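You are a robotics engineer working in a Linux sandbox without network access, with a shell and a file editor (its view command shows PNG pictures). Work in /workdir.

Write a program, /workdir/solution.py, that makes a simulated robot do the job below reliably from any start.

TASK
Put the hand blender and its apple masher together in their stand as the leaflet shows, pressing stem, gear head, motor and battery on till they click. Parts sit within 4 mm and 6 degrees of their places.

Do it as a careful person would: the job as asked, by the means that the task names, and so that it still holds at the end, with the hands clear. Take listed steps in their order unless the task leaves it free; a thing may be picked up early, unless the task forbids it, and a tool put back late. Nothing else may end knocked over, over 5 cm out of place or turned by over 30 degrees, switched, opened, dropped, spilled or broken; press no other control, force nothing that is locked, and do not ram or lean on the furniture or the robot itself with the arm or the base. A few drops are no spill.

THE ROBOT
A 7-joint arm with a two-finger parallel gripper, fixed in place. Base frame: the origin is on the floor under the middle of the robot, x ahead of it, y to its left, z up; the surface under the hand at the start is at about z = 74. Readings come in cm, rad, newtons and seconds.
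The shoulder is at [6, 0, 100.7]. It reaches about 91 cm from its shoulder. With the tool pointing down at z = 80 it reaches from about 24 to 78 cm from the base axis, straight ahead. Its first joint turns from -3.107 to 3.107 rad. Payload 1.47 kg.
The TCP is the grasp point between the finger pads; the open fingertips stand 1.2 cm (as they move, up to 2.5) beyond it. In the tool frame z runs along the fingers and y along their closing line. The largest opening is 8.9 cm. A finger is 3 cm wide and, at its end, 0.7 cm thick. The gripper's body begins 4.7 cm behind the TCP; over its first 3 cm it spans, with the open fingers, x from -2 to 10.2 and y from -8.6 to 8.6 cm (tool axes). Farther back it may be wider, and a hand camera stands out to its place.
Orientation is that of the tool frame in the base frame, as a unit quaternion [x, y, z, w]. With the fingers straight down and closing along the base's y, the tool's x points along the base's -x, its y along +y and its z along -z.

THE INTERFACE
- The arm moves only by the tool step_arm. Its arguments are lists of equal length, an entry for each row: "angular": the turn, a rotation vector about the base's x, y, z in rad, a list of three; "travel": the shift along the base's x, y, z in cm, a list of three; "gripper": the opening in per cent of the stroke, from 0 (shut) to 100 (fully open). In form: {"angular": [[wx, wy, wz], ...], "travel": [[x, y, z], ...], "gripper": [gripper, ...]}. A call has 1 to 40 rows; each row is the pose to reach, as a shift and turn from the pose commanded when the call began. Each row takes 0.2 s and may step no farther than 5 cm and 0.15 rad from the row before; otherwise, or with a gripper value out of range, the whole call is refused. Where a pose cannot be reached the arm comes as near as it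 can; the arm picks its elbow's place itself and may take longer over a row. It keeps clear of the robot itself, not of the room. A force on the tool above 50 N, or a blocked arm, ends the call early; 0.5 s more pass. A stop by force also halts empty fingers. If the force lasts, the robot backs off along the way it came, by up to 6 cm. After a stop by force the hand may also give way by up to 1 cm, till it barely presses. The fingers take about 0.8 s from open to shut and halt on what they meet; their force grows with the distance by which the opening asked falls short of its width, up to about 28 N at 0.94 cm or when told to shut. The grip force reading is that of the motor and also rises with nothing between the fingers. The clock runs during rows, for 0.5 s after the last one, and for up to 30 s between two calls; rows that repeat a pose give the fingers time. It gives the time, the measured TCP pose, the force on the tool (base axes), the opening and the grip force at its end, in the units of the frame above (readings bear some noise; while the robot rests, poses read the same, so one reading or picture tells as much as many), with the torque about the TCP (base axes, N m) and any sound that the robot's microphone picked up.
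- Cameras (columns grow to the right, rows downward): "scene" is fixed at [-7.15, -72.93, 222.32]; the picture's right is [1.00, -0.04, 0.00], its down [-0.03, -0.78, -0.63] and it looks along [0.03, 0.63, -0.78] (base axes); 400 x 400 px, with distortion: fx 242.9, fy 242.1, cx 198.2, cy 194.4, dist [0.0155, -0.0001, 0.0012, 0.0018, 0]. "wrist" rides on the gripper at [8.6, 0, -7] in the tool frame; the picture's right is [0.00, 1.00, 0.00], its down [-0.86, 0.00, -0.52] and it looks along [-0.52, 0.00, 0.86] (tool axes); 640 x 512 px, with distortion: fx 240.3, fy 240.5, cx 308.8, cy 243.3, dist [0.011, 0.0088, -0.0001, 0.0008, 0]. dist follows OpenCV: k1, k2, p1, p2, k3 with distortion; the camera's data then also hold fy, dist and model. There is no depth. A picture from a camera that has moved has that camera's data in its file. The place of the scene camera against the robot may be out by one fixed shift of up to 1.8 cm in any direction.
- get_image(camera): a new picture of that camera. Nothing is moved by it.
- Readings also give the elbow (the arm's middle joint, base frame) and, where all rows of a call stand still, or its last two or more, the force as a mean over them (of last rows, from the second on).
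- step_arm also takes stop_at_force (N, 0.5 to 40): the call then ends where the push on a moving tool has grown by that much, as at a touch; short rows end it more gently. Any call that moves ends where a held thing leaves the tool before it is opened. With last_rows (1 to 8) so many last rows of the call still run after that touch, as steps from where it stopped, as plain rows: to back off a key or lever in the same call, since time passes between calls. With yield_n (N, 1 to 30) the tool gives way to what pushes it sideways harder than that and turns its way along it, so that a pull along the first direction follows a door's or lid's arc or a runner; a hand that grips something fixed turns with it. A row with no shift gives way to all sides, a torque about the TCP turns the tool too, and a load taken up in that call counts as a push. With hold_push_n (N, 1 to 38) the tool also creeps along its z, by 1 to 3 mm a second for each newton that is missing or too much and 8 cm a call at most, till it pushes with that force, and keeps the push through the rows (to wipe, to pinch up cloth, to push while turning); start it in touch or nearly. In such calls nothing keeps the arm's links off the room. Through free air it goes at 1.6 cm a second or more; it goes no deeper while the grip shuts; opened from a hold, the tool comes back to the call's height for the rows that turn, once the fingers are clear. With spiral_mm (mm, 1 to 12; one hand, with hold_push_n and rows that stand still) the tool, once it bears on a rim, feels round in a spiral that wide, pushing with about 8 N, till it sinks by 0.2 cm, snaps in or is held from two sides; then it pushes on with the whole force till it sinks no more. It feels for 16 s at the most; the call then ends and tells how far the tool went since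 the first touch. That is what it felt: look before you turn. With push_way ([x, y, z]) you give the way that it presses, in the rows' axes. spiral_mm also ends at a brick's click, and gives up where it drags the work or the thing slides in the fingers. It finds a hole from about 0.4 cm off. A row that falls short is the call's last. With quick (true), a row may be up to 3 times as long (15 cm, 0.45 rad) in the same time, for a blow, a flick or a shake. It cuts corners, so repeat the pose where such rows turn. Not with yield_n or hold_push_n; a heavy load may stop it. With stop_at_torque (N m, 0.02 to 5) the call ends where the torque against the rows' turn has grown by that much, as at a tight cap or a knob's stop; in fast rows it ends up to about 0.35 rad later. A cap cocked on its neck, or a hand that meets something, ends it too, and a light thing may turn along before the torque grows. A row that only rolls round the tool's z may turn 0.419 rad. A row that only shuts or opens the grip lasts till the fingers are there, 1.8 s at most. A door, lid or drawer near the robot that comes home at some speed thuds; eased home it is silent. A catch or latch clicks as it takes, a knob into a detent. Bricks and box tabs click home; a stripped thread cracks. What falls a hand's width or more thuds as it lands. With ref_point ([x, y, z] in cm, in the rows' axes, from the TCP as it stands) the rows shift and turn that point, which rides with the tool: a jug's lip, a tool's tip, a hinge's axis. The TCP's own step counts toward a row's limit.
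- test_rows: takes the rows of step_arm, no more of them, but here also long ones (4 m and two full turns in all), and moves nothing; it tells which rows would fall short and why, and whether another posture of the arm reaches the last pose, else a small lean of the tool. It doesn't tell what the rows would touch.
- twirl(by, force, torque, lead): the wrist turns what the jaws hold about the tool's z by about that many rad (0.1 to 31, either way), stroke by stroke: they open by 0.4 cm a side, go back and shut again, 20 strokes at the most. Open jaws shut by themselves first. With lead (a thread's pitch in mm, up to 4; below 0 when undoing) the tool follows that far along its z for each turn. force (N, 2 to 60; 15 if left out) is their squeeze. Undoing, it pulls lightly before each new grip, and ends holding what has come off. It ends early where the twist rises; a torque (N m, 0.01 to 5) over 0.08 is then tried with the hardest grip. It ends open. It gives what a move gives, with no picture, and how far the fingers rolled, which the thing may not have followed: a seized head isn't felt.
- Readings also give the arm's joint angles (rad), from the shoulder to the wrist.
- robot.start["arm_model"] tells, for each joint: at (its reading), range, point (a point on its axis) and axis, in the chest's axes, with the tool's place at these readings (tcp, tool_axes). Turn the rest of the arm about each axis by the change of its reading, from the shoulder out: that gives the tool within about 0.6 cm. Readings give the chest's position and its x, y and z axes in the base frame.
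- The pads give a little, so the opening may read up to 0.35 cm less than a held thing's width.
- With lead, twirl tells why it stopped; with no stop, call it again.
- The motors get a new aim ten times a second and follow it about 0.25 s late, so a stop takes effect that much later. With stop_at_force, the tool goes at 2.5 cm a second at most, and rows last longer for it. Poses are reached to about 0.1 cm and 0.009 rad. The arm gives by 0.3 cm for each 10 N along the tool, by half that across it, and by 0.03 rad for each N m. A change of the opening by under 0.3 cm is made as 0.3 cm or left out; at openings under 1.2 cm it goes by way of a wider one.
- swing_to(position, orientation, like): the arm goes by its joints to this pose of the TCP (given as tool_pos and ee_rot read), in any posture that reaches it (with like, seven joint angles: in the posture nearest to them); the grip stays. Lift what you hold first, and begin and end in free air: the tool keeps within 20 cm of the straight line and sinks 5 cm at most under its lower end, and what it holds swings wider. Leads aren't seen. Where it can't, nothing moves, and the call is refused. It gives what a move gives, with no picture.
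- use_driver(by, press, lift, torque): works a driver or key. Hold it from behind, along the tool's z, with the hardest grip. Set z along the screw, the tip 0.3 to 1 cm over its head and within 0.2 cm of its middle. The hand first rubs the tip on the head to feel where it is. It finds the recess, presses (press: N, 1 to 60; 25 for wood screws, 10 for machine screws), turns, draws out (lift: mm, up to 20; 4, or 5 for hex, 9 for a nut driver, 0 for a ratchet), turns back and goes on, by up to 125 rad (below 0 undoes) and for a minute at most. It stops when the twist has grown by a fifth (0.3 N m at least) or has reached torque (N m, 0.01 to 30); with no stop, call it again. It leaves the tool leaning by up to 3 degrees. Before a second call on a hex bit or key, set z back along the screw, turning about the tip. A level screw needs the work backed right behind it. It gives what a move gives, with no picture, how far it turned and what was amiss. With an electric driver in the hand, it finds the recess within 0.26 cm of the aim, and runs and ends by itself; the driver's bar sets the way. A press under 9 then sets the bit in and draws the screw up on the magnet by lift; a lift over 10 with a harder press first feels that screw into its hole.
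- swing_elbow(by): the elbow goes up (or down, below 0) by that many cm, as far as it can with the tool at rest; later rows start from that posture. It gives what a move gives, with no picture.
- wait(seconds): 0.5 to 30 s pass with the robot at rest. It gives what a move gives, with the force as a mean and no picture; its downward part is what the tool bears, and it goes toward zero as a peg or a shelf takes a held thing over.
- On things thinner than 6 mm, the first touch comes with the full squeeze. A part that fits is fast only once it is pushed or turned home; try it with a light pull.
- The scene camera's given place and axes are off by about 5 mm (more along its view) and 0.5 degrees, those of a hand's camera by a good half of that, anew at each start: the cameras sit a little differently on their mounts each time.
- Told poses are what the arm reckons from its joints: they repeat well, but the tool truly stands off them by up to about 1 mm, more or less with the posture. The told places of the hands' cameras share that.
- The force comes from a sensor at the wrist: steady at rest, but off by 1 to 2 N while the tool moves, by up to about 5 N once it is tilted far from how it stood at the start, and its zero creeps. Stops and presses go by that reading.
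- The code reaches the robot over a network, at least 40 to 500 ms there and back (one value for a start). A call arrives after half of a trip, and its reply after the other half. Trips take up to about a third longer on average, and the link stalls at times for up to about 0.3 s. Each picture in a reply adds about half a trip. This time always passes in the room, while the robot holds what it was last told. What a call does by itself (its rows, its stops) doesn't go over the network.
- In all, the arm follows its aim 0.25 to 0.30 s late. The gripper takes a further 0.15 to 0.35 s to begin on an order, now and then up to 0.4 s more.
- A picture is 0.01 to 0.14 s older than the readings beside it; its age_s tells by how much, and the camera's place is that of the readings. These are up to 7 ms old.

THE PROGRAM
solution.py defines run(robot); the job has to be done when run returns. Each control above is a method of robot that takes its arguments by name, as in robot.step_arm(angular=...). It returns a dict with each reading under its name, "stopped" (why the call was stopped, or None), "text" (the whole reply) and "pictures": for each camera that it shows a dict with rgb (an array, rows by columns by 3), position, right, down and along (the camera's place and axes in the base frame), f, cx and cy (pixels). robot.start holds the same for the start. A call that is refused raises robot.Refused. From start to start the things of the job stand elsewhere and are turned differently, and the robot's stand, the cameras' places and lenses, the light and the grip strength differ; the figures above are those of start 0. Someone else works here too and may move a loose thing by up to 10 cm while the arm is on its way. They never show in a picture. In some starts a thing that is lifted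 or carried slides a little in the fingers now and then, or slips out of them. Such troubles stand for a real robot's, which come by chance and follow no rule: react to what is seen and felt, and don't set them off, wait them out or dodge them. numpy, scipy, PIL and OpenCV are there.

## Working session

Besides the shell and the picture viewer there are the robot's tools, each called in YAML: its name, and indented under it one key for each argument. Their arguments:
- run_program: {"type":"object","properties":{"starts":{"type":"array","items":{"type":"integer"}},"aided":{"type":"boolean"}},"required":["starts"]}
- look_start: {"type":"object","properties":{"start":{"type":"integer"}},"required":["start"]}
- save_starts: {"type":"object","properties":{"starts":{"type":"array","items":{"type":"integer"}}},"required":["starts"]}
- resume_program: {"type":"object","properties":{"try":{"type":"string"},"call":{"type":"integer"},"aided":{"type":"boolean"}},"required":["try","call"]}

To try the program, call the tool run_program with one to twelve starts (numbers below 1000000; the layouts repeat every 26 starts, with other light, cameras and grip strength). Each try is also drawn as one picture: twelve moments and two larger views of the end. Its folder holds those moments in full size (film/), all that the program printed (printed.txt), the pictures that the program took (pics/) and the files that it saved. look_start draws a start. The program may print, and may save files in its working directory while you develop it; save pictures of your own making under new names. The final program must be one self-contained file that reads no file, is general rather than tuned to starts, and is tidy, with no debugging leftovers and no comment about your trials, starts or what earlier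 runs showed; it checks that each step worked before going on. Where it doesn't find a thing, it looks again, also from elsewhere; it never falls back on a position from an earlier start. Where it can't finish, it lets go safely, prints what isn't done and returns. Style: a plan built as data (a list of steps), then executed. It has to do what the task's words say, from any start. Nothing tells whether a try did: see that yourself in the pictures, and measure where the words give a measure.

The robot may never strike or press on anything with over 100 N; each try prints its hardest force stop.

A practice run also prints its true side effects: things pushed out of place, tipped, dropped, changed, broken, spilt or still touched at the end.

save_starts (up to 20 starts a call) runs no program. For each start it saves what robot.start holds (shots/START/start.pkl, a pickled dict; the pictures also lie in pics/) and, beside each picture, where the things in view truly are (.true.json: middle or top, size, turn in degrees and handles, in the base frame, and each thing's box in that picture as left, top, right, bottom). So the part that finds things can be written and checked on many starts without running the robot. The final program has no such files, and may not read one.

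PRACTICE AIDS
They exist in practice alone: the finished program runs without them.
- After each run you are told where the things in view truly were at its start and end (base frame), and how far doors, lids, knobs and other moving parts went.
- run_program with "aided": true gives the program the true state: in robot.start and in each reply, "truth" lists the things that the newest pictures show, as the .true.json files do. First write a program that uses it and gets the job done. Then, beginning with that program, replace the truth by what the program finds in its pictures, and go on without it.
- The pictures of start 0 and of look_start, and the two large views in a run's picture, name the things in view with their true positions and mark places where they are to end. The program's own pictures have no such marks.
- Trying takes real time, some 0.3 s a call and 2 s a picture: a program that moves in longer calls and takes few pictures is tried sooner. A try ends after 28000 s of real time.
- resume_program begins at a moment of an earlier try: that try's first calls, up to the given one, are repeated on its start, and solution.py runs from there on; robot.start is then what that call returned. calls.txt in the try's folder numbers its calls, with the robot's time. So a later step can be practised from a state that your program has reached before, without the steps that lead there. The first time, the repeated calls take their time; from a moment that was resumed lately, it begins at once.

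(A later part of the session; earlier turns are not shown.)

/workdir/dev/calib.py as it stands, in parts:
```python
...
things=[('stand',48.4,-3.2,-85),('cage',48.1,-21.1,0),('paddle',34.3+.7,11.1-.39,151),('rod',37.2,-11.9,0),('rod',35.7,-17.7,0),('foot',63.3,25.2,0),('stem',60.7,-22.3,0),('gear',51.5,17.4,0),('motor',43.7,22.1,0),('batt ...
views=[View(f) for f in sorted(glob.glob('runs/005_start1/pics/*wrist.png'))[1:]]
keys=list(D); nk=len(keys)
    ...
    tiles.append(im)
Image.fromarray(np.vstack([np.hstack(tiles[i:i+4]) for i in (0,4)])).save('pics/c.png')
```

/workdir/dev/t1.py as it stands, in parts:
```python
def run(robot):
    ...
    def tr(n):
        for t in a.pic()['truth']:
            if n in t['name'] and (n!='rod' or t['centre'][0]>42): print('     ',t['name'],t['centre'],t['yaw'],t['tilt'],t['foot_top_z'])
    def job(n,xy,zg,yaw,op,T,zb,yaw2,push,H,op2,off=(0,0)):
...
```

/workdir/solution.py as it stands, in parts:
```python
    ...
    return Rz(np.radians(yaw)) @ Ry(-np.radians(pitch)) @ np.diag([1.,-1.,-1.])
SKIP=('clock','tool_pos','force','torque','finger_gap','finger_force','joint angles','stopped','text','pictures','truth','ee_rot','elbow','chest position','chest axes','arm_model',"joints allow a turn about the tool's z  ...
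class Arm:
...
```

run_program:
  starts: [26,28,29,30,33,34,36,44,48,49]
  aided: true

```text
start 26: the program ran to its end; ended at 36 s after 20 calls; force stops 0; side effects: none; picture: runs/008_start26/film.png
truly, at the start (base frame, cm): blender stand middle [54.9, 1.3, 75.9], turned -82.0 degrees; mashing cage middle [40.3, 9.1, 75.8], turned 74.0 degrees; mashing paddle middle [31.4, 23.8, 75.7], turned -137.0 degrees; blending foot middle [63.3, 19.9, 81.0], turned -40.0 degrees; masher stem middle [60.2, -26.7, 79.6], turned 118.0 degrees; gear head middle [41.3, 23.8, 76.6], turned -24.0 degrees; motor unit middle [59.4, 29.5, 80.0], turned 45.0 degrees; battery pack middle [49.3, -15.9, 76.3], turned -33.0 degrees; screw band middle [45.5, 38.3, 75.0], turned 90.0 degrees; screw band middle [36.8, 38.9, 75.0], turned 90.0 degrees; screw band middle [54.2, 38.9, 75.0], turned 90.0 degrees; glass lid middle [46.9, 48.3, 75.4], turned 90.0 degrees; glass lid middle [39.1, 48.3, 75.4], turned 90.0 degrees; screw band middle [62.9, 38.3, 75.0], turned 90.0 degrees; lid board middle [50.8, 48.3, 74.4], turned 90.0 degrees; glass lid middle [54.7, 48.3, 75.4], turned 90.0 degrees
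truly, at the end (base frame, cm): blender stand middle [54.9, 1.3, 75.9], turned -82.0 degrees; mashing cage middle [40.3, 9.1, 75.8], turned 74.0 degrees; drive rod middle [38.3, -4.9, 78.7], turned 75.0 degrees; blending foot middle [63.3, 19.9, 81.0], turned -40.0 degrees; drive rod middle [36.7, -10.7, 78.7], turned 75.0 degrees; masher stem middle [60.2, -26.7, 79.6], turned 118.0 degrees; gear head middle [41.3, 23.8, 76.6], turned -24.0 degrees; motor unit middle [59.4, 29.5, 80.0], turned 45.0 degrees; battery pack middle [49.3, -15.9, 76.3], turned -33.0 degrees; rod holder middle [37.5, -7.8, 75.6], turned -105.0 degrees; leaflet middle [81.4, -2.3, 87.3], turned -91.0 degrees; screw band middle [54.2, 38.9, 75.0], turned 90.0 degrees

start 28: the program ran to its end; ended at 40 s after 20 calls; force stops 0; side effects: none; picture: runs/008_start28/film.png
truly, at the start (base frame, cm): blender stand middle [53.9, -6.2, 75.9], turned -78.0 degrees; mashing cage middle [48.1, -26.8, 75.8], turned 38.0 degrees; mashing paddle middle [48.0, 21.7, 75.7], turned 109.0 degrees; drive rod middle [39.0, -11.1, 78.7], turned 89.0 degrees; blending foot middle [66.2, 4.2, 81.0], turned 176.0 degrees; drive rod middle [38.8, -17.1, 78.7], turned 89.0 degrees; masher stem middle [62.5, -32.0, 79.6], turned -21.0 degrees; gear head middle [34.4, 5.0, 76.6], turned -117.0 degrees; motor unit middle [50.7, 12.3, 80.0], turned -89.0 degrees; battery pack middle [37.1, -26.0, 76.3], turned -33.0 degrees; rod holder middle [38.9, -14.1, 75.6], turned -91.0 degrees; leaflet middle [81.6, -2.4, 87.3], turned -93.0 degrees; screw band middle [45.5, 33.3, 75.0], turned 90.0 degrees; screw band middle [54.2, 33.9, 75.0], turned 90.0 degrees; screw band middle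 [36.8, 33.9, 75.0], turned 90.0 degrees
truly, at the end (base frame, cm): blender stand middle [53.9, -6.2, 75.9], turned -78.0 degrees; mashing cage middle [48.1, -26.8, 75.8], turned 38.0 degrees; mashing paddle middle [48.0, 21.7, 75.7], turned 109.0 degrees; drive rod middle [39.0, -11.1, 78.7], turned 89.0 degrees; blending foot middle [66.2, 4.2, 81.0], turned 176.0 degrees; drive rod middle [38.8, -17.1, 78.7], turned 89.0 degrees; masher stem middle [62.5, -32.0, 79.6], turned -21.0 degrees; gear head middle [34.4, 5.0, 76.6], turned -117.0 degrees; motor unit middle [50.7, 12.3, 80.0], turned -89.0 degrees; battery pack middle [37.1, -26.0, 76.3], turned -33.0 degrees; rod holder middle [38.9, -14.1, 75.6], turned -91.0 degrees; leaflet middle [81.6, -2.4, 87.3], turned -93.0 degrees; screw band middle [54.2, 33.9, 75.0], turned 90.0 degrees; screw band middle [45.5, 33.3, 75.0], turned 90.0 degrees

start 29: the program ran to its end; ended at 37 s after 20 calls; force stops 0; side effects: none; picture: runs/008_start29/film.png
truly, at the start (base frame, cm): blender stand middle [62.9, -8.1, 75.9], turned 58.0 degrees; mashing cage middle [59.2, -30.3, 75.8], turned -11.0 degrees; mashing paddle middle [44.8, 1.0, 75.7], turned 37.0 degrees; drive rod middle [44.6, -15.8, 78.7], turned 106.0 degrees; blending foot middle [72.6, 15.3, 81.0], turned 34.0 degrees; drive rod middle [46.3, -21.5, 78.7], turned 106.0 degrees; masher stem middle [74.1, -35.1, 79.6], turned 64.0 degrees; gear head middle [51.3, 16.2, 76.6], turned -138.0 degrees; motor unit middle [61.7, 12.7, 80.0], turned 52.0 degrees; battery pack middle [44.5, -31.6, 76.3], turned -159.0 degrees; rod holder middle [45.4, -18.6, 75.6], turned -74.0 degrees
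truly, at the end (base frame, cm): blender stand middle [62.9, -8.1, 75.9], turned 58.0 degrees; mashing cage middle [59.2, -30.3, 75.8], turned -11.0 degrees; mashing paddle middle [44.8, 1.0, 75.7], turned 37.0 degrees; drive rod middle [44.6, -15.8, 78.7], turned 106.0 degrees; blending foot middle [72.6, 15.3, 81.0], turned 34.0 degrees; drive rod middle [46.3, -21.5, 78.7], turned 106.0 degrees; masher stem middle [74.1, -35.1, 79.6], turned 64.0 degrees; gear head middle [51.3, 16.2, 76.6], turned -138.0 degrees; motor unit middle [61.7, 12.7, 80.0], turned 52.0 degrees; battery pack middle [44.5, -31.6, 76.3], turned -159.0 degrees; rod holder middle [45.4, -18.6, 75.6], turned -74.0 degrees; leaflet middle [92.3, -3.9, 87.3], turned -90.0 degrees; screw band middle [64.2, 28.9, 75.0], turned 90.0 degrees; screw band middle [55.5, 28.3, 75.0], turned 90.0 degrees; screw band middle [72.9, 28.3, 75.0], turned 90.0 degrees; screw band middle [46.8, 28.9, 75.0], turned 90.0 degrees

start 30: the program ran to its end; ended at 35 s after 20 calls; force stops 0; side effects: none; picture: runs/008_start30/film.png
truly, at the start (base frame, cm): blender stand middle [72.0, 15.9, 75.9], turned -89.0 degrees; mashing cage middle [47.1, -10.0, 75.8], turned 48.0 degrees; mashing paddle middle [47.3, 20.7, 75.7], turned 38.0 degrees; drive rod middle [51.4, 7.7, 78.7], turned 76.0 degrees; blending foot middle [68.3, 38.7, 81.0], turned -48.0 degrees; drive rod middle [50.0, 1.9, 78.7], turned 76.0 degrees; masher stem middle [64.8, -4.3, 79.6], turned -80.0 degrees; gear head middle [55.9, 28.9, 76.6], turned -53.0 degrees; motor unit middle [57.6, 38.2, 80.0], turned -146.0 degrees; battery pack middle [59.2, 15.0, 76.3], turned 35.0 degrees; screw band middle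 [46.8, 48.9, 75.0], turned 90.0 degrees; glass lid middle [49.1, 58.3, 75.4], turned 90.0 degrees; screw band middle [55.5, 48.3, 75.0], turned 90.0 degrees
truly, at the end (base frame, cm): blender stand middle [72.0, 15.9, 75.9], turned -89.0 degrees; mashing cage middle [47.1, -10.0, 75.8], turned 48.0 degrees; mashing paddle middle [47.3, 20.7, 75.7], turned 38.0 degrees; drive rod middle [51.4, 7.7, 78.7], turned 76.0 degrees; blending foot middle [68.3, 38.7, 81.0], turned -48.0 degrees; drive rod middle [50.0, 1.9, 78.7], turned 76.0 degrees; masher stem middle [64.8, -4.3, 79.6], turned -80.0 degrees; gear head middle [55.9, 28.9, 76.6], turned -53.0 degrees; motor unit middle [57.6, 38.2, 80.0], turned -146.0 degrees; battery pack middle [59.2, 15.0, 76.3], turned 35.0 degrees; leaflet middle [90.8, 10.3, 87.3], turned -88.0 degrees; rod holder middle [50.7, 4.8, 75.6], turned -104.0 degrees; screw band middle [72.9, 48.3, 75.0], turned 90.0 degrees; screw band middle [64.2, 48.9, 75.0], turned 90.0 degrees; screw band middle [55.5, 48.3, 75.0], turned 90.0 degrees; screw band middle [46.8, 48.9, 75.0], turned 90.0 degrees

start 33: the program ran to its end; ended at 40 s after 20 calls; force stops 0; side effects: none; picture: runs/008_start33/film.png
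truly, at the start (base frame, cm): blender stand middle [64.2, 8.1, 75.9], turned 158.0 degrees; mashing cage middle [48.2, -10.0, 75.8], turned -163.0 degrees; mashing paddle middle [48.5, 29.9, 75.7], turned -69.0 degrees; drive rod middle [44.3, 10.7, 78.7], turned 81.0 degrees; blending foot middle [43.6, 40.4, 81.0], turned 85.0 degrees; drive rod middle [43.4, 4.8, 78.7], turned 81.0 degrees; masher stem middle [72.9, -9.4, 79.6], turned 52.0 degrees; gear head middle [43.8, 18.7, 76.6], turned -81.0 degrees; motor unit middle [71.0, 24.5, 80.0], turned -52.0 degrees; battery pack middle [62.1, -15.1, 76.3], turned 58.0 degrees; rod holder middle [43.8, 7.7, 75.6], turned -99.0 degrees
truly, at the end (base frame, cm): blender stand middle [64.2, 8.1, 75.9], turned 158.0 degrees; mashing cage middle [48.2, -10.0, 75.8], turned -163.0 degrees; mashing paddle middle [48.5, 29.9, 75.7], turned -69.0 degrees; drive rod middle [44.3, 10.7, 78.7], turned 81.0 degrees; blending foot middle [43.6, 40.4, 81.0], turned 85.0 degrees; drive rod middle [43.4, 4.8, 78.7], turned 81.0 degrees; masher stem middle [72.9, -9.4, 79.6], turned 52.0 degrees; gear head middle [43.8, 18.7, 76.6], turned -81.0 degrees; motor unit middle [71.0, 24.5, 80.0], turned -52.0 degrees; battery pack middle [62.1, -15.1, 76.3], turned 58.0 degrees; rod holder middle [43.8, 7.7, 75.6], turned -99.0 degrees; leaflet middle [91.8, 10.2, 87.3], turned -89.0 degrees; screw band middle [64.2, 48.9, 75.0], turned 90.0 degrees; screw band middle [72.9, 48.3, 75.0], turned 90.0 degrees; screw band middle [55.5, 48.3, 75.0], turned 90.0 degrees

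start 34: the program ran to its end; ended at 44 s after 20 calls; force stops 0; side effects: none; picture: runs/008_start34/film.png
truly, at the start (base frame, cm): blender stand middle [56.4, 0.0, 75.9], turned -83.0 degrees; mashing cage middle [69.0, 7.2, 75.8], turned -4.0 degrees; mashing paddle middle [41.0, 26.6, 75.7], turned 2.0 degrees; drive rod middle [42.8, -5.1, 78.7], turned 99.0 degrees; blending foot middle [60.8, 20.4, 81.0], turned 26.0 degrees; drive rod middle [43.8, -11.1, 78.7], turned 99.0 degrees; masher stem middle [64.2, -23.0, 79.6], turned 175.0 degrees; gear head middle [52.1, 19.4, 76.6], turned 71.0 degrees; motor unit middle [44.6, 8.1, 80.0], turned -15.0 degrees; battery pack middle [46.7, -27.0, 76.3], turned 167.0 degrees; screw band middle [41.8, 38.9, 75.0], turned 90.0 degrees; screw band middle [50.5, 38.3, 75.0], turned 90.0 degrees; glass lid middle [44.1, 48.3, 75.4], turned 90.0 degrees; glass lid middle [51.9, 48.3, 75.4], turned 90.0 degrees; screw band middle [59.2, 38.9, 75.0], turned 90.0 degrees; lid board middle [55.8, 48.3, 74.4], turned 90.0 degrees
truly, at the end (base frame, cm): blender stand middle [56.4, 0.0, 75.9], turned -83.0 degrees; mashing cage middle [69.0, 7.2, 75.8], turned -4.0 degrees; drive rod middle [42.8, -5.1, 78.7], turned 99.0 degrees; blending foot middle [60.8, 20.4, 81.0], turned 26.0 degrees; drive rod middle [43.8, -11.1, 78.7], turned 99.0 degrees; masher stem middle [64.2, -23.0, 79.6], turned 175.0 degrees; gear head middle [52.1, 19.4, 76.6], turned 71.0 degrees; motor unit middle [44.6, 8.1, 80.0], turned -15.0 degrees; battery pack middle [46.7, -27.0, 76.3], turned 167.0 degrees; rod holder middle [43.3, -8.1, 75.6], turned -81.0 degrees; leaflet middle [86.1, 5.5, 87.3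], turned -91.0 degrees; screw band middle [50.5, 38.3, 75.0], turned 90.0 degrees; screw band middle [67.9, 38.3, 75.0], turned 90.0 degrees

start 36: the program ran to its end; ended at 37 s after 20 calls; force stops 0; side effects: none; picture: runs/008_start36/film.png
truly, at the start (base frame, cm): blender stand middle [48.3, 4.4, 75.9], turned -16.0 degrees; mashing cage middle [57.2, -23.5, 75.8], turned 149.0 degrees; mashing paddle middle [44.6, 19.3, 75.7], turned -167.0 degrees; drive rod middle [42.2, -18.1, 78.7], turned 75.0 degrees; blending foot middle [58.8, -10.9, 81.0], turned 170.0 degrees; drive rod middle [40.6, -23.9, 78.7], turned 75.0 degrees; masher stem middle [65.1, -36.5, 79.6], turned 149.0 degrees; gear head middle [65.7, 3.3, 76.6], turned -15.0 degrees; motor unit middle [69.7, -5.8, 80.0], turned 134.0 degrees; battery pack middle [67.2, -18.0, 76.3], turned 89.0 degrees; rod holder middle [41.4, -21.0, 75.6], turned -105.0 degrees
truly, at the end (base frame, cm): blender stand middle [48.3, 4.4, 75.9], turned -16.0 degrees; mashing cage middle [57.2, -23.5, 75.8], turned 149.0 degrees; mashing paddle middle [44.6, 19.3, 75.7], turned -167.0 degrees; blending foot middle [58.8, -10.9, 81.0], turned 170.0 degrees; masher stem middle [65.1, -36.5, 79.6], turned 149.0 degrees; gear head middle [65.7, 3.3, 76.6], turned -15.0 degrees; motor unit middle [69.7, -5.8, 80.0], turned 134.0 degrees; battery pack middle [67.2, -18.0, 76.3], turned 89.0 degrees; screw band middle [50.5, 28.3, 75.0], turned 90.0 degrees; screw band middle [41.8, 28.9, 75.0], turned 90.0 degrees; rod holder middle [41.4, -21.0, 75.6], turned -105.0 degrees; screw band middle [59.2, 28.9, 75.0], turned 90.0 degrees; screw band middle [67.9, 28.3, 75.0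], turned 90.0 degrees; glass lid middle [44.1, 38.3, 75.4], turned 90.0 degrees; lid board middle [55.8, 38.3, 74.4], turned 90.0 degrees; leaflet middle [86.8, -8.7, 87.3], turned -87.0 degrees

start 44: the program ran to its end; ended at 39 s after 20 calls; force stops 0; side effects: none; picture: runs/008_start44/film.png
truly, at the start (base frame, cm): blender stand middle [73.6, 20.7, 75.9], turned 113.0 degrees; mashing cage middle [62.9, -6.6, 75.8], turned 110.0 degrees; mashing paddle middle [58.7, 16.8, 75.7], turned -67.0 degrees; drive rod middle [52.2, 8.7, 78.7], turned 89.0 degrees; blending foot middle [51.4, 36.0, 81.0], turned -131.0 degrees; drive rod middle [52.0, 2.7, 78.7], turned 89.0 degrees; masher stem middle [77.6, -7.2, 79.6], turned -169.0 degrees; gear head middle [63.0, 40.1, 76.6], turned 90.0 degrees; motor unit middle [52.2, 27.3, 80.0], turned -86.0 degrees; battery pack middle [51.1, -15.7, 76.3], turned -15.0 degrees; screw band middle [51.8, 48.9, 75.0], turned 90.0 degrees; screw band middle [60.5, 48.3, 75.0], turned 90.0 degrees; glass lid middle [54.1, 58.3, 75.4], turned 90.0 degrees; rod holder middle [52.1, 5.7, 75.6], turned -91.0 degrees; screw band middle [69.2, 48.9, 75.0], turned 90.0 degrees; glass lid middle [61.9, 58.3, 75.4], turned 90.0 degrees
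truly, at the end (base frame, cm): blender stand middle [73.6, 20.7, 75.9], turned 113.0 degrees; mashing cage middle [62.9, -6.6, 75.8], turned 110.0 degrees; mashing paddle middle [58.7, 16.8, 75.7], turned -67.0 degrees; drive rod middle [52.2, 8.7, 78.7], turned 89.0 degrees; blending foot middle [51.4, 36.0, 81.0], turned -131.0 degrees; drive rod middle [52.0, 2.7, 78.7], turned 89.0 degrees; masher stem middle [77.6, -7.2, 79.6], turned -169.0 degrees; gear head middle [63.0, 40.1, 76.6], turned 90.0 degrees; motor unit middle [52.2, 27.3, 80.0], turned -86.0 degrees; battery pack middle [51.1, -15.7, 76.3], turned -15.0 degrees; rod holder middle [52.1, 5.7, 75.6], turned -91.0 degrees; screw band middle [69.2, 48.9, 75.0], turned 90.0 degrees; screw band middle [77.9, 48.3, 75.0], turned 90.0 degrees; leaflet middle [96.8, 1.9, 87.3], turned -92.0 degrees; screw band middle [51.8, 48.9, 75.0], turned 90.0 degrees; lid board middle [65.8, 58.3, 74.4], turned 90.0 degrees

start 48: the program ran to its end; ended at 40 s after 20 calls; force stops 0; side effects: none; picture: runs/008_start48/film.png
truly, at the start (base frame, cm): blender stand middle [48.1, -0.1, 75.9], turned -8.0 degrees; mashing cage middle [62.4, -33.5, 75.8], turned 138.0 degrees; mashing paddle middle [58.4, 15.1, 75.7], turned 84.0 degrees; drive rod middle [32.3, -6.7, 78.7], turned 89.0 degrees; blending foot middle [47.2, 17.6, 81.0], turned -178.0 degrees; drive rod middle [32.3, -12.7, 78.7], turned 89.0 degrees; masher stem middle [50.6, -22.9, 79.6], turned 4.0 degrees; gear head middle [38.1, 14.0, 76.6], turned -146.0 degrees; motor unit middle [30.8, 0.8, 80.0], turned 59.0 degrees; battery pack middle [38.6, -25.1, 76.3], turned 84.0 degrees; rod holder middle [32.3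, -9.7, 75.6], turned -91.0 degrees; leaflet middle [75.9, -0.3, 87.3], turned -91.0 degrees
truly, at the end (base frame, cm): blender stand middle [48.1, -0.1, 75.9], turned -8.0 degrees; mashing cage middle [62.4, -33.5, 75.8], turned 138.0 degrees; mashing paddle middle [58.4, 15.1, 75.7], turned 84.0 degrees; drive rod middle [32.3, -6.7, 78.7], turned 89.0 degrees; blending foot middle [47.2, 17.6, 81.0], turned -178.0 degrees; drive rod middle [32.3, -12.7, 78.7], turned 89.0 degrees; masher stem middle [50.6, -22.9, 79.6], turned 4.0 degrees; gear head middle [38.1, 14.0, 76.6], turned -146.0 degrees; motor unit middle [30.8, 0.8, 80.0], turned 59.0 degrees; battery pack middle [38.6, -25.1, 76.3], turned 84.0 degrees; rod holder middle [32.3, -9.7, 75.6], turned -91.0 degrees; leaflet middle [75.9, -0.3, 87.3], turned -91.0 degrees; screw band middle [49.2, 33.9, 75.0], turned 90.0 degrees; screw band middle [40.5, 33.3, 75.0], turned 90.0 degrees; screw band middle [57.9, 33.3, 75.0], turned 90.0 degrees; screw band middle [31.8, 33.9, 75.0], turned 90.0 degrees

start 49: the program ran to its end; ended at 39 s after 20 calls; force stops 0; side effects: none; picture: runs/008_start49/film.png
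truly, at the start (base frame, cm): blender stand middle [63.7, -13.1, 75.9], turned -94.0 degrees; mashing cage middle [51.1, -36.0, 75.8], turned -72.0 degrees; mashing paddle middle [75.8, -10.7, 75.7], turned 6.0 degrees; drive rod middle [48.9, -12.1, 78.7], turned 71.0 degrees; blending foot middle [68.5, 11.7, 81.0], turned 28.0 degrees; drive rod middle [47.0, -17.8, 78.7], turned 71.0 degrees; masher stem middle [80.0, -36.2, 79.6], turned -132.0 degrees; gear head middle [50.6, -2.0, 76.6], turned 154.0 degrees; motor unit middle [58.9, 5.7, 80.0], turned 163.0 degrees; battery pack middle [49.0, -26.3, 76.3], turned -107.0 degrees; rod holder middle [48.0, -14.9, 75.6], turned -109.0 degrees; screw band middle [46.8, 28.9, 75.0], turned 90.0 degrees; screw band middle [55.5, 28.3, 75.0], turned 90.0 degrees
truly, at the end (base frame, cm): blender stand middle [63.7, -13.1, 75.9], turned -94.0 degrees; mashing cage middle [51.1, -36.0, 75.8], turned -72.0 degrees; mashing paddle middle [75.8, -10.7, 75.7], turned 6.0 degrees; drive rod middle [48.9, -12.1, 78.7], turned 71.0 degrees; drive rod middle [47.0, -17.8, 78.7], turned 71.0 degrees; masher stem middle [80.0, -36.2, 79.6], turned -132.0 degrees; gear head middle [50.6, -2.0, 76.6], turned 154.0 degrees; motor unit middle [58.9, 5.7, 80.0], turned 163.0 degrees; battery pack middle [49.0, -26.3, 76.3], turned -107.0 degrees; rod holder middle [48.0, -14.9, 75.6], turned -109.0 degrees; leaflet middle [91.9, -4.1, 87.3], turned -93.0 degrees
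```

```bash
cd /workdir; ls runs; ls runs/*start26; cat runs/*start26/printed.txt
```

```text
003_start1
004_start17
005_start1
006_start1
007_start1
008_start26
008_start28
008_start29
008_start30
008_start33
008_start34
008_start36
008_start44
008_start48
008_start49
calls.txt
film
film.png
pics
printed.txt
solution.py
truth.json
```

```bash
cd /workdir; mkdir -p src
cat > src/a_shapes.py <<'EOF'
"""Assembles the hand blender and its apple masher in their stand, as the leaflet shows.

Things are found by matching their shapes to pictures of the wrist camera. PLAN lists the
leaflet's steps; each is a pick, a guarded insertion and a check by touch, sound and sight.
Lengths are in cm, angles in rad, forces in N.
"""
from dataclasses import dataclass, field, replace
from functools import lru_cache
from itertools import product

import cv2
import numpy as np
from scipy.spatial.transform import Rotation

TABLE = 74.0
UP = np.array([0.0, 0.0, 1.0])
DEG = np.pi / 180


def turn(vector):
    return Rotation.from_rotvec(vector).as_matrix()


def turn_of(matrix):
    return Rotation.from_matrix(matrix).as_rotvec()


def about_z(angle):
    return turn(np.multiply.outer(angle, UP))


def about_y(angle):
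    return turn(np.multiply.outer(angle, [0.0, 1.0, 0.0]))


def unit(v):
    return v / np.maximum(np.linalg.norm(v, axis=-1, keepdims=True), 1e-9)


def wrap(angle, period=2 * np.pi):
    return (angle + period / 2) % period - period / 2


def azimuth(v):
    return np.arctan2(v[..., 1], v[..., 0])


def spread(a, b, step):
    """Evenly spaced values from a to b, no farther apart than step."""
    return np.linspace(a, b, int(np.ceil(np.linalg.norm(np.subtract(b, a)) / step - 1e-9)) + 1)


def circle(count):
    a = np.linspace(0, 2 * np.pi, count, endpoint=False)
    return np.c_[np.cos(a), np.sin(a), 0 * a]


# ---------------------------------------------------------------- shapes

class Lathe:
    """A solid of revolution.

    outline: (radius, height, colour up to the next point), from the bottom up.
    rings: (radius, height) of the circles that show as edges.
    bore: (radius, floor height) of a hollow that is open at the top.
    """

    def __init__(self, outline, rings, bore=None, x=0.0):
        self.outline, self.rings, self.bore = outline, rings, bore
        self.at = np.array([x, 0.0, 0.0])
        self.r = np.array([p[0] for p in outline], float)
        self.z = np.array([p[1] for p in outline]) + 1e-6 * np.arange(len(outline))

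    def edges(self, eye):
        """Points and tangents of the rings and of the contour that is seen from eye."""
        eye = eye - self.at
        points, tangents = [], []
        for r, z in self.rings:
            ring = circle(int(20 + 9 * r))
            points.append(r * ring + z * UP)
            tangents.append(np.cross(UP, ring))
        for r0, z0, r1, z1 in zip(self.r, self.z, self.r[1:], self.z[1:]):
            cosine = (r0 + (r1 - r0) / (z1 - z0) * (eye[2] - z0)) / (np.hypot(*eye[:2]) + 1e-9)
            if abs(cosine) < 0.97 and z1 - z0 > 0.15:
                for a in azimuth(eye) + np.array([-1, 1]) * np.arccos(cosine):
                    out = np.array([np.cos(a), np.sin(a), 0])
                    line = spread(r0 * out + z0 * UP, r1 * out + z1 * UP, 0.35)
                    points.append((line[1:] + line[:-1]) / 2)
                    tangents.append(unit(np.diff(line, axis=0)))
        return np.vstack(points) + self.at, np.vstack(tangents)

    def surface(self):
        """Points all over the surface, and their colours."""
        points, colours = [], []
        last = self.outline[-1]
        lid = [(*self.bore, last[2]), (0, self.bore[1])] if self.bore else [(0, last[1])]
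        for a, b in zip(self.outline + lid, self.outline[1:] + lid):
            line = spread(a[:2], b[:2], 0.5)
            for r, z in (line[1:] + line[:-1]) / 2:
                ring = circle(int(4 + 12 * r))
                points.append(r * ring + z * UP + self.at)
                colours += [a[2]] * len(ring)
        return np.vstack(points), np.array(colours)

    def hides(self, points, eye):
        p = points - self.at
        ray = unit(eye - points) + 1e-7
        flat = (ray[:, :2] ** 2).sum(1)
        nearest, half = -(p * ray)[:, :2].sum(1) / flat, self.r.max() / np.sqrt(flat)
        ends = (self.z[[0, -1], None] - p[:, 2]) / ray[:, 2]
        first = np.maximum(np.maximum(nearest - half, ends.min(0)), 0.1)
        last = np.minimum(nearest + half, ends.max(0))
        hidden = last > first
        t = first[hidden, None] + (last - first)[hidden, None] * np.linspace(0, 1, 30) ** 1.5
        q = p[hidden, None] + t[..., None] * ray[hidden, None]
        hidden[hidden] = (np.hypot(q[..., 0], q[..., 1]) < np.interp(q[..., 2], self.z, self.r) - 0.02).any(1)
        if self.bore:
            r, floor = self.bore
            mouth = p + ray * ends[1][:, None]
            hidden &= ~((np.hypot(p[:, 0], p[:, 1]) < self.r[-1] - 0.02) & (p[:, 2] > floor - 0.02)
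                        & (np.hypot(mouth[:, 0], mouth[:, 1]) < r + 0.02) & (ray[:, 2] > 0))
        return hidden


class Box:
    """A box between two corners, turned by rot about its thing's origin."""

    def __init__(self, low, high, colour="any", rot=np.eye(3)):
        self.low, self.high = np.minimum(low, high), np.maximum(low, high)
        self.colour, self.rot = colour, rot
        self.corners = np.array(list(product(*zip(self.low, self.high)))) @ rot.T
        self.lines = [spread(self.corners[i], self.corners[i | bit], 0.7)
                      for bit in (1, 2, 4) for i in range(8) if not i & bit]

    def edges(self, eye):
        lines = [line for line in self.lines if len(line) > 2]
        return (np.vstack([(line[1:] + line[:-1]) / 2 for line in lines]),
                np.vstack([unit(np.diff(line, axis=0)) for line in lines]))

    def surface(self, step=0.5):
        grid = np.stack(np.meshgrid(*map(spread, self.low, self.high, [step] * 3)), -1).reshape(-1, 3)
        grid = grid[((grid == self.low) | (grid == self.high)).any(1)]
        return grid @ self.rot.T, np.array([self.colour] * len(grid))

    def hides(self, points, eye):
        p, ray = points @ self.rot, (eye - points) @ self.rot + 1e-9
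        a, b = (self.low + 0.02 - p) / ray, (self.high - 0.02 - p) / ray
        return np.maximum(np.minimum(a, b).max(1), 0) < np.minimum(np.maximum(a, b).min(1), 1)


BIG_RING, SMALL_RING, PLATE = -5.2, 5.8, 1.4
SHAPES = {
    "stand": [
        Box((-10.9, -5.4, 0), (10.9, 5.4, PLATE), "slate"),
        Lathe([(4.65, PLATE, "slate"), (4.65, 2.6, "slate")], [(4.65, 2.6), (4.15, 2.55)], (4.15, PLATE), BIG_RING),
        Lathe([(3.65, PLATE, "slate"), (3.65, 3.8, "slate")], [(3.65, 3.8), (3.15, 3.75)], (3.15, PLATE), SMALL_RING)],
    "holder": [Box((-5, -2.5, 0), (5, 2.5, 3.2), "wood")],
    "leaflet": [Box((0, -21, -0.3), (32.4, 21, 0), "paper", about_y(-55 * DEG))],
    "cage": [Lathe([(4, 0, "cream"), (4, 3.6, "cream")], [(4, 0), (4, 3.6), (3.75, 3.6), (0.28, 2)], (3.75, 0.4))],
    "paddle": [Lathe([(0.9, 0, "green"), (0.9, 3.4, "green")], [(0.9, 3.4), (0.5, 3.4)])]
    + [Box((0.8, -0.14, 0), (3.35, 0.14, 1.35), "green", about_z(k * 120 * DEG)) for k in range(3)],
    "stem": [Lathe([(3.65, 0, "cream"), (3.7, 0.6, "cream"), (4, 0.6, "cream"), (4, 0.95, "cream"),
                    (1.66, 2.33, "cream"), (1.3, 3.3, "cream"), (1.9, 8.85, "cream"), (1.9, 9.8, "cream"),
                    (1.4, 9.8, "cream"), (1.4, 11.3, "cream")],
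                   [(4, 0.95), (1.9, 9.8), (1.4, 11.3), (0.42, 11.3)])],
    "rod": [Lathe([(0.33, 0, "any"), (0.33, 7.18, "black"), (0.68, 7.18, "black"), (0.68, 8.5, "black")],
                  [(0.33, 0), (0.68, 7.18), (0.68, 8.5)])],
    "gear head": [Lathe([(2.17, 0, "green"), (2.17, 4.5, "green"), (2.03, 4.68, "green"), (0.65, 4.68, "black"),
                         (0.65, 5.2, "black")], [(2.17, 0), (2.03, 4.68), (0.65, 5.2)])],
    "foot": [Lathe([(3, 0, "any"), (3, 1.2, "any"), (2.7, 2.4, "steel"), (1.9, 3.3, "steel"), (1.05, 4.2, "any"),
                    (1.18, 6.85, "any"), (2.09, 11.45, "any"), (2.09, 12.65, "steel"), (1.4, 12.65, "steel"),
                    (1.4, 14.1, "steel")], [(3, 1), (2.09, 12.65), (1.4, 14.1), (0.42, 14.1)])],
    "motor": [Lathe([(2.35, 0, "black"), (2.38, 0.97, "any"), (2.41, 6.72, "black"), (2.41, 10.1, "any"),
                     (2.38, 10.4, "steel"), (2.23, 10.62, "steel"), (1.56, 10.62, "black"), (1.56, 12, "black")],
                    [(2.35, 0), (2.38, 0.97), (2.41, 6.72), (2.41, 10.1), (1.56, 10.62), (1.56, 12)])],
    "battery": [Lathe([(2.36, 0, "black"), (2.38, 1.93, "any"), (2.38, 2.37, "black"), (2.38, 4.1, "black"),
                       (2.22, 4.45, "black"), (1.7, 4.7, "black")],
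                      [(2.36, 0), (2.38, 1.93), (2.38, 2.37), (2.22, 4.45)])],
}


@lru_cache(None)
def surface_of(kind):
    return tuple(map(np.concatenate, zip(*(solid.surface() for solid in SHAPES[kind]))))


@dataclass(eq=False)
class Thing:
    """A shape at a pose; pos is the middle of its underside."""
    kind: str
    pos: np.ndarray
    rot: np.ndarray = field(default_factory=lambda: np.eye(3))

    def world(self, points):
        return np.asarray(points) @ self.rot.T + self.pos

    def local(self, points):
        return (points - self.pos) @ self.rot

    @property
    def tilt(self):
        return np.arccos(np.clip(self.rot[2, 2], -1, 1))

    def cloud(self):
        return self.world(surface_of(self.kind)[0])

    def hides(self, points, eye):
        points, eye = self.local(points), self.local(eye)
        return np.any([solid.hides(points, eye) for solid in SHAPES[self.kind]], 0)

    def edges(self, eye):
        """Points and tangents of the edges that the thing turns toward eye."""
        points, tangents = map(np.vstack, zip(*(solid.edges(self.local(eye)) for solid in SHAPES[self.kind])))
        points = self.world(points)
        seen = ~self.hides(points, eye)
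        return points[seen], tangents[seen] @ self.rot.T


STROKE = 8.9


def fingertip(gap):
    """How far the fingertips stand beyond the TCP; their linkage swings them forward as they shut."""
    return np.sqrt(5.5 ** 2 - (3.55 - (STROKE - gap) / 2) ** 2) - 3.0


def finger_boxes(gap):
    tip, y = fingertip(gap), gap / 2
    sections = [(1.5, 0.9, tip - 1.5, tip), (1.5, 1.5, tip - 4, tip - 1.5), (1.9, 4.1, -7.7, tip - 4)]
    return [Box((-half, side * y, back), (half, side * (y + thick), front))
            for side in (-1, 1) for half, thick, back, front in sections]
EOF
cat > src/b_vision.py <<'EOF'


# ---------------------------------------------------------------- pictures

class Mount:
    """How the wrist camera truly sits against its told place: a shift and a turn in its own axes."""

    def __init__(self):
        self.error = np.zeros(6)


class View:
    """One picture of the wrist camera."""

    def __init__(self, picture, gap, mount):
        self.mount = mount
        self.told_eye = np.array(picture["position"], float)
        self.told_axes = Rotation.from_matrix(np.c_[picture["right"], picture["down"], picture["along"]]).as_matrix()
        self.focal = np.array([picture["f"], picture.get("fy", picture["f"])])
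        self.centre = np.array([picture["cx"], picture["cy"]]) - 0.5
        self.dist = picture.get("dist", np.zeros(5))
        self.rgb = cv2.GaussianBlur(np.asarray(picture["rgb"], np.float32), (0, 0), 0.7)
        self.clear = self.past_hand(gap)

    @property
    def eye(self):
        return self.told_eye + self.told_axes @ self.mount.error[:3]

    @property
    def axes(self):
        return self.told_axes @ turn(self.mount.error[3:])

    def lens(self, c):
        """The pixels of points that are given in the camera's axes."""
        k1, k2, p1, p2, k3 = self.dist
        depth = np.maximum(c[..., 2], 0.3)
        x, y = np.clip(c[..., 0] / depth, -2.5, 2.5), np.clip(c[..., 1] / depth, -2.5, 2.5)
        r = x * x + y * y
        gain = 1 + r * (k1 + r * (k2 + r * k3)) + 2 * (p1 * y + p2 * x)
        return np.stack([x * gain + p2 * r, y * gain + p1 * r], -1) * self.focal + self.centre

    def project(self, points):
        return self.lens((points - self.eye) @ self.axes)

    def past_hand(self, gap):
        """A mask of the pixels that the robot's own hand leaves free."""
        mask = np.zeros(self.rgb.shape[:2], np.uint8)
        mask[1:int(0.81 * len(mask)), 1:-1] = 1
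        axes = CAMERA_AXES @ turn(self.mount.error[3:])
        eye = CAMERA + CAMERA_AXES @ self.mount.error[:3]
        for box in finger_boxes(gap):
            outline = self.lens((np.vstack(box.lines) - eye) @ axes)
            cv2.fillConvexPoly(mask, cv2.convexHull(outline.astype(np.int32)), 0)
        return cv2.erode(mask, np.ones((9, 9), np.uint8)) > 0

    def index(self, pixels):
        """Rows and columns of pixels; those outside the picture land on its masked border."""
        ij = np.clip(pixels + 0.5, 0, np.array(self.clear.shape[::-1]) - 1).astype(int)
        return ij[..., 1], ij[..., 0]

    def sample(self, pixels):
        return cv2.remap(self.rgb, pixels.astype(np.float32), None, cv2.INTER_CUBIC, borderMode=cv2.BORDER_REPLICATE)

    def nearest_edges(self, pixels, normals, reach):
        """Offset and strength of the likeliest edge within reach along each normal."""
        steps = np.arange(-reach - 1, reach + 1.01, 0.5)
        line = pixels[:, None] + steps[:, None] * normals[:, None]
        along = normals[:, None, ::-1] * [1, -1]
        profile = np.mean([self.sample(line + k * along) for k in (-1.5, 0, 1.5)], 0)
        slope = np.linalg.norm(profile[:, 2:] - profile[:, :-2], axis=2) / (self.rgb[::8, ::8].mean() / 90)
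        before, here, after, steps = slope[:, :-2], slope[:, 1:-1], slope[:, 2:], steps[2:-2]
        merit = (here > before) * (here >= after) * here * np.exp(-(steps / reach) ** 2)
        best = np.arange(len(pixels)), merit.argmax(1)
        bend = np.minimum((before - 2 * here + after)[best], -1e-6)
        offset = steps[best[1]] + np.clip((before - after)[best] / bend, -1, 1) / 4
        return offset, np.where(merit[best] > 0, here[best], 0)

    def match(self, thing, others, reach):
        """The thing's edge points in sight: places, pixel gradients, offsets to real edges and trust in those."""
        eye = self.eye
        points, tangents = thing.edges(eye)
        seen = self.clear[self.index(self.project(points))]
        for other in others:
            if other is not thing and seen.any():
                seen[seen] = ~other.hides(points[seen], eye)
        points, tangents = points[seen], tangents[seen]
        if len(points) < 8:
            return None
        pixels = self.project(points)
        jacobian = (self.project(points[:, None] + 0.01 * np.eye(3)) - pixels[:, None]) / 0.01
        normals = unit(np.einsum("nk,nkj->nj", tangents, jacobian)[:, ::-1] * [1, -1])
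        offset, strength = self.nearest_edges(pixels, normals, reach)
        return points, np.einsum("nkj,nj->nk", jacobian, normals), offset, np.clip((strength - 3) / 8, 0, 1)


CAMERA = np.array([8.6, 0.0, -7.0])
CAMERA_AXES = np.array([[0, 1, 0], [-0.856, 0, -0.517], [-0.517, 0, 0.856]]).T

ON_TABLE = (1, 1, 0.01, 1e-4, 1e-4, 0.2)
ANYHOW = (1, 1, 1, 0.3, 0.3, 0.3)
MOUNT_DOUBT = (0.3, 0.3, 0.3, 0.006, 0.006, 0.006)
ARM_DOUBT = (0.02, 0.02, 0.02, 4e-4, 4e-4, 4e-4)


def fit(things, views, others=(), doubt=ON_TABLE, reaches=(6, 4, 3, 3, 2, 2), calibrate=False):
    """Moves the things (and with calibrate the camera's mount) till their edges lie on those in the views.

    doubt is how far each may shift along and turn about the base's axes.
    """
    mount = views[0].mount
    prior = 1 / np.r_[np.tile(doubt, len(things)), np.tile(ARM_DOUBT, len(views)),
                      MOUNT_DOUBT if calibrate else np.full(6, 1e-7)] ** 2
    blocks = np.arange(len(prior)).reshape(-1, 6)
    moved = np.zeros(len(prior))
    for reach in reaches:
        terms = []
        for (i, thing), (j, view) in product(enumerate(things), enumerate(views, len(things))):
            found = view.match(thing, [*things, *others], reach)
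            if found:
                points, gradient, offset, trust = found
                camera = -np.c_[gradient @ view.axes, np.cross(points - view.eye, gradient) @ view.axes]
                rows = np.c_[gradient, np.cross(points - thing.pos, gradient), camera, camera]
                terms.append((blocks[[i, j, -1]].ravel(), rows, offset - camera @ moved[blocks[j]], trust))
        step = np.zeros(len(prior))
        for scale in (reach, reach / 1.5, reach / 2, reach / 2):
            normal, pull = np.diag(prior), -prior * moved
            for index, rows, offset, trust in terms:
                weight = 0.4 * trust / (1 + ((offset - rows @ step[index]) / scale) ** 2) ** 2
                normal[np.ix_(index, index)] += rows.T * weight @ rows
                pull[index] += rows.T * weight @ offset
            step = np.linalg.solve(normal, pull)
        moved += step
        mount.error = mount.error + step[-6:]
        for thing, change in zip(things, step[blocks]):
            thing.pos, thing.rot = thing.pos + change[:3], turn(change[3:]) @ thing.rot


def agreement(thing, views, others=()):
    """The share of the thing's edges in sight that the views bear out."""
    found = [m for m in (view.match(thing, others, 3) for view in views) if m]
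    hits = sum((trust * np.exp(-(offset / 1.5) ** 4)).sum() for _, _, offset, trust in found)
    return hits / (10 + sum(len(m[0]) for m in found))
EOF
cat > dev/build.py <<'EOF'
import glob,sys
s=''.join(open(f).read() for f in sorted(glob.glob('/workdir/src/*.py')))
open('/workdir/dev/sol.py','w').write(s)
for f in sys.argv[1:]: s+='\n'+open(f).read()
open('/workdir/solution.py','w').write(s)
EOF
cat > dev/data.py <<'EOF'
import sys,glob,json,time,pickle
exec(''.join(open(f).read() for f in sorted(glob.glob('/workdir/src/*.py'))))
from PIL import Image
np.set_printoptions(precision=3,suppress=True,linewidth=180)
NM={'blender stand':'stand','mashing cage':'cage','mashing paddle':'paddle','drive rod':'rod','blending foot':'foot','masher stem':'stem','gear head':'gear head','motor unit':'motor','battery pack':'battery','rod holder':'holder','leaflet':'leaflet'}
def load(f,mount,gap=8.88):
    j=json.load(open(f[:-4]+'.json')); j['rgb']=np.array(Image.open(f).convert('RGB')); v=View(j,gap,mount); v.f=f; v.raw=j['rgb']; return v
def tr_things(T):
    out=[]
    for t in T:
        if t['name'] not in NM: continue
        k=NM[t['name']]; R=about_z(t['yaw']*DEG); p=np.array([*t['centre'][:2],t['foot_top_z'][0]])
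        if k=='paddle': p=p-R@[.79,0,0]
        if k=='leaflet': R=about_z((t['yaw']+90)*DEG); p=p-R@[9.65,0,-.2]
        if any(o.kind==k and np.linalg.norm(o.pos-p)<1 for o in out): continue
        out.append(Thing(k,p,R))
    return out
def dataset(d):
    m=Mount(); V=[load(f,m) for f in sorted(glob.glob(d+'/pics/*wrist.png'))[1:]]
    return V,tr_things(json.load(open(d+'/truth.json')))
def draw(v,things,k=1,gain=1.3,mask=True):
    im=np.clip(v.raw*gain,0,255).astype('uint8')
    if mask: im[~v.clear,2]=120
    im=cv2.resize(im,None,fx=k,fy=k,interpolation=cv2.INTER_CUBIC)
    for t in things:
        for p in (v.project(t.edges(v.eye)[0])+.5)*k:
            if 0<=p[0]<im.shape[1] and 0<=p[1]<im.shape[0]: im[int(p[1]),int(p[0])]=(255,0,0)
    return im
EOF
cat > dev/e1.py <<'EOF'
exec(open('/workdir/dev/data.py').read())
out={}
for d in sorted(glob.glob('runs/008_*')):
    V,T=dataset(d); T0=[replace(t) for t in T]; t0=time.time()
    P=[t for t in T if t.kind!='leaflet']; L=[t for t in T if t.kind=='leaflet']
    fit(P,V,L,calibrate=True); fit(L,V,P)
    e=np.array([(a.pos-b.pos)[:2] for a,b in zip(T,T0) if a.kind!='leaflet'])
    print(d[-2:],round(time.time()-t0,1),V[0].mount.error,e.mean(0),e.std(0),' '.join(f'{t.kind[:3]}{agreement(t,V,T):.2f}' for t in sorted(T,key=lambda t:t.kind)))
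    out[d]=(V[0].mount.error,[(t.kind,t.pos,t.rot) for t in T])
    if d[-2:]=='34': Image.fromarray(np.hstack([draw(V[3],T,1.3),draw(V[8],T,1.3)])).save('pics/c.png')
pickle.dump(out,open('dev/fit008.pkl','wb'))
EOF
python3 dev/e1.py
```

```text
26 1.4 [ 0.13   0.386  0.011 -0.004  0.001  0.004] [ 0.004 -0.129] [0.047 0.041] bat0.76 cag0.69 foo0.60 gea0.85 hol0.80 lea0.87 mot0.77 pad0.74 rod0.82 rod0.83 sta0.82 ste0.88
28 1.4 [-0.215 -0.132 -0.396 -0.001 -0.006 -0.001] [0.036 0.027] [0.035 0.048] bat0.80 cag0.77 foo0.66 gea0.82 hol0.84 lea0.86 mot0.79 pad0.70 rod0.87 rod0.78 sta0.82 ste0.87
29 1.4 [-0.157  0.115  0.141  0.006  0.002  0.001] [-0.089  0.037] [0.027 0.062] bat0.84 cag0.72 foo0.54 gea0.78 hol0.83 lea0.91 mot0.80 pad0.70 rod0.83 rod0.82 sta0.86 ste0.87
30 1.4 [ 0.156  0.077 -0.077  0.001 -0.005  0.003] [-0.111  0.107] [0.033 0.024] bat0.78 cag0.73 foo0.65 gea0.75 hol0.78 lea0.86 mot0.79 pad0.70 rod0.82 rod0.78 sta0.81 ste0.82
33 1.3 [-0.26   0.131 -0.56   0.005 -0.004  0.001] [0.081 0.   ] [0.063 0.186] bat0.81 cag0.75 foo0.38 gea0.85 hol0.79 lea0.82 mot0.79 pad0.64 rod0.84 rod0.81 sta0.82 ste0.84
34 1.4 [-0.23   0.02   0.215  0.006 -0.001 -0.003] [-0.036 -0.095] [0.042 0.059] bat0.80 cag0.77 foo0.66 gea0.84 hol0.80 lea0.85 mot0.77 pad0.72 rod0.82 rod0.83 sta0.84 ste0.86
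36 1.3 [ 0.004  0.105  0.087  0.002 -0.002  0.003] [-0.052 -0.052] [0.054 0.04 ] bat0.83 cag0.73 foo0.64 gea0.78 hol0.83 lea0.70 mot0.79 pad0.75 rod0.81 rod0.82 sta0.83 ste0.85
44 1.3 [-0.156  0.024 -0.261 -0.001 -0.     0.001] [ 0.087 -0.001] [0.041 0.053] bat0.81 cag0.79 foo0.73 gea0.82 hol0.84 lea0.86 mot0.82 pad0.75 rod0.85 rod0.84 sta0.88 ste0.87
48 1.3 [ 0.106 -0.046  0.056  0.    -0.005 -0.003] [-0.017 -0.034] [0.043 0.062] bat0.83 cag0.76 foo0.78 gea0.87 hol0.74 lea0.86 mot0.82 pad0.79 rod0.86 rod0.78 sta0.86 ste0.89
49 1.3 [ 0.066  0.154  0.359 -0.001 -0.003 -0.   ] [ 0.091 -0.014] [0.046 0.036] bat0.82 cag0.75 foo0.67 gea0.80 hol0.83 lea0.90 mot0.80 pad0.79 rod0.85 rod0.81 sta0.86 ste0.89
```

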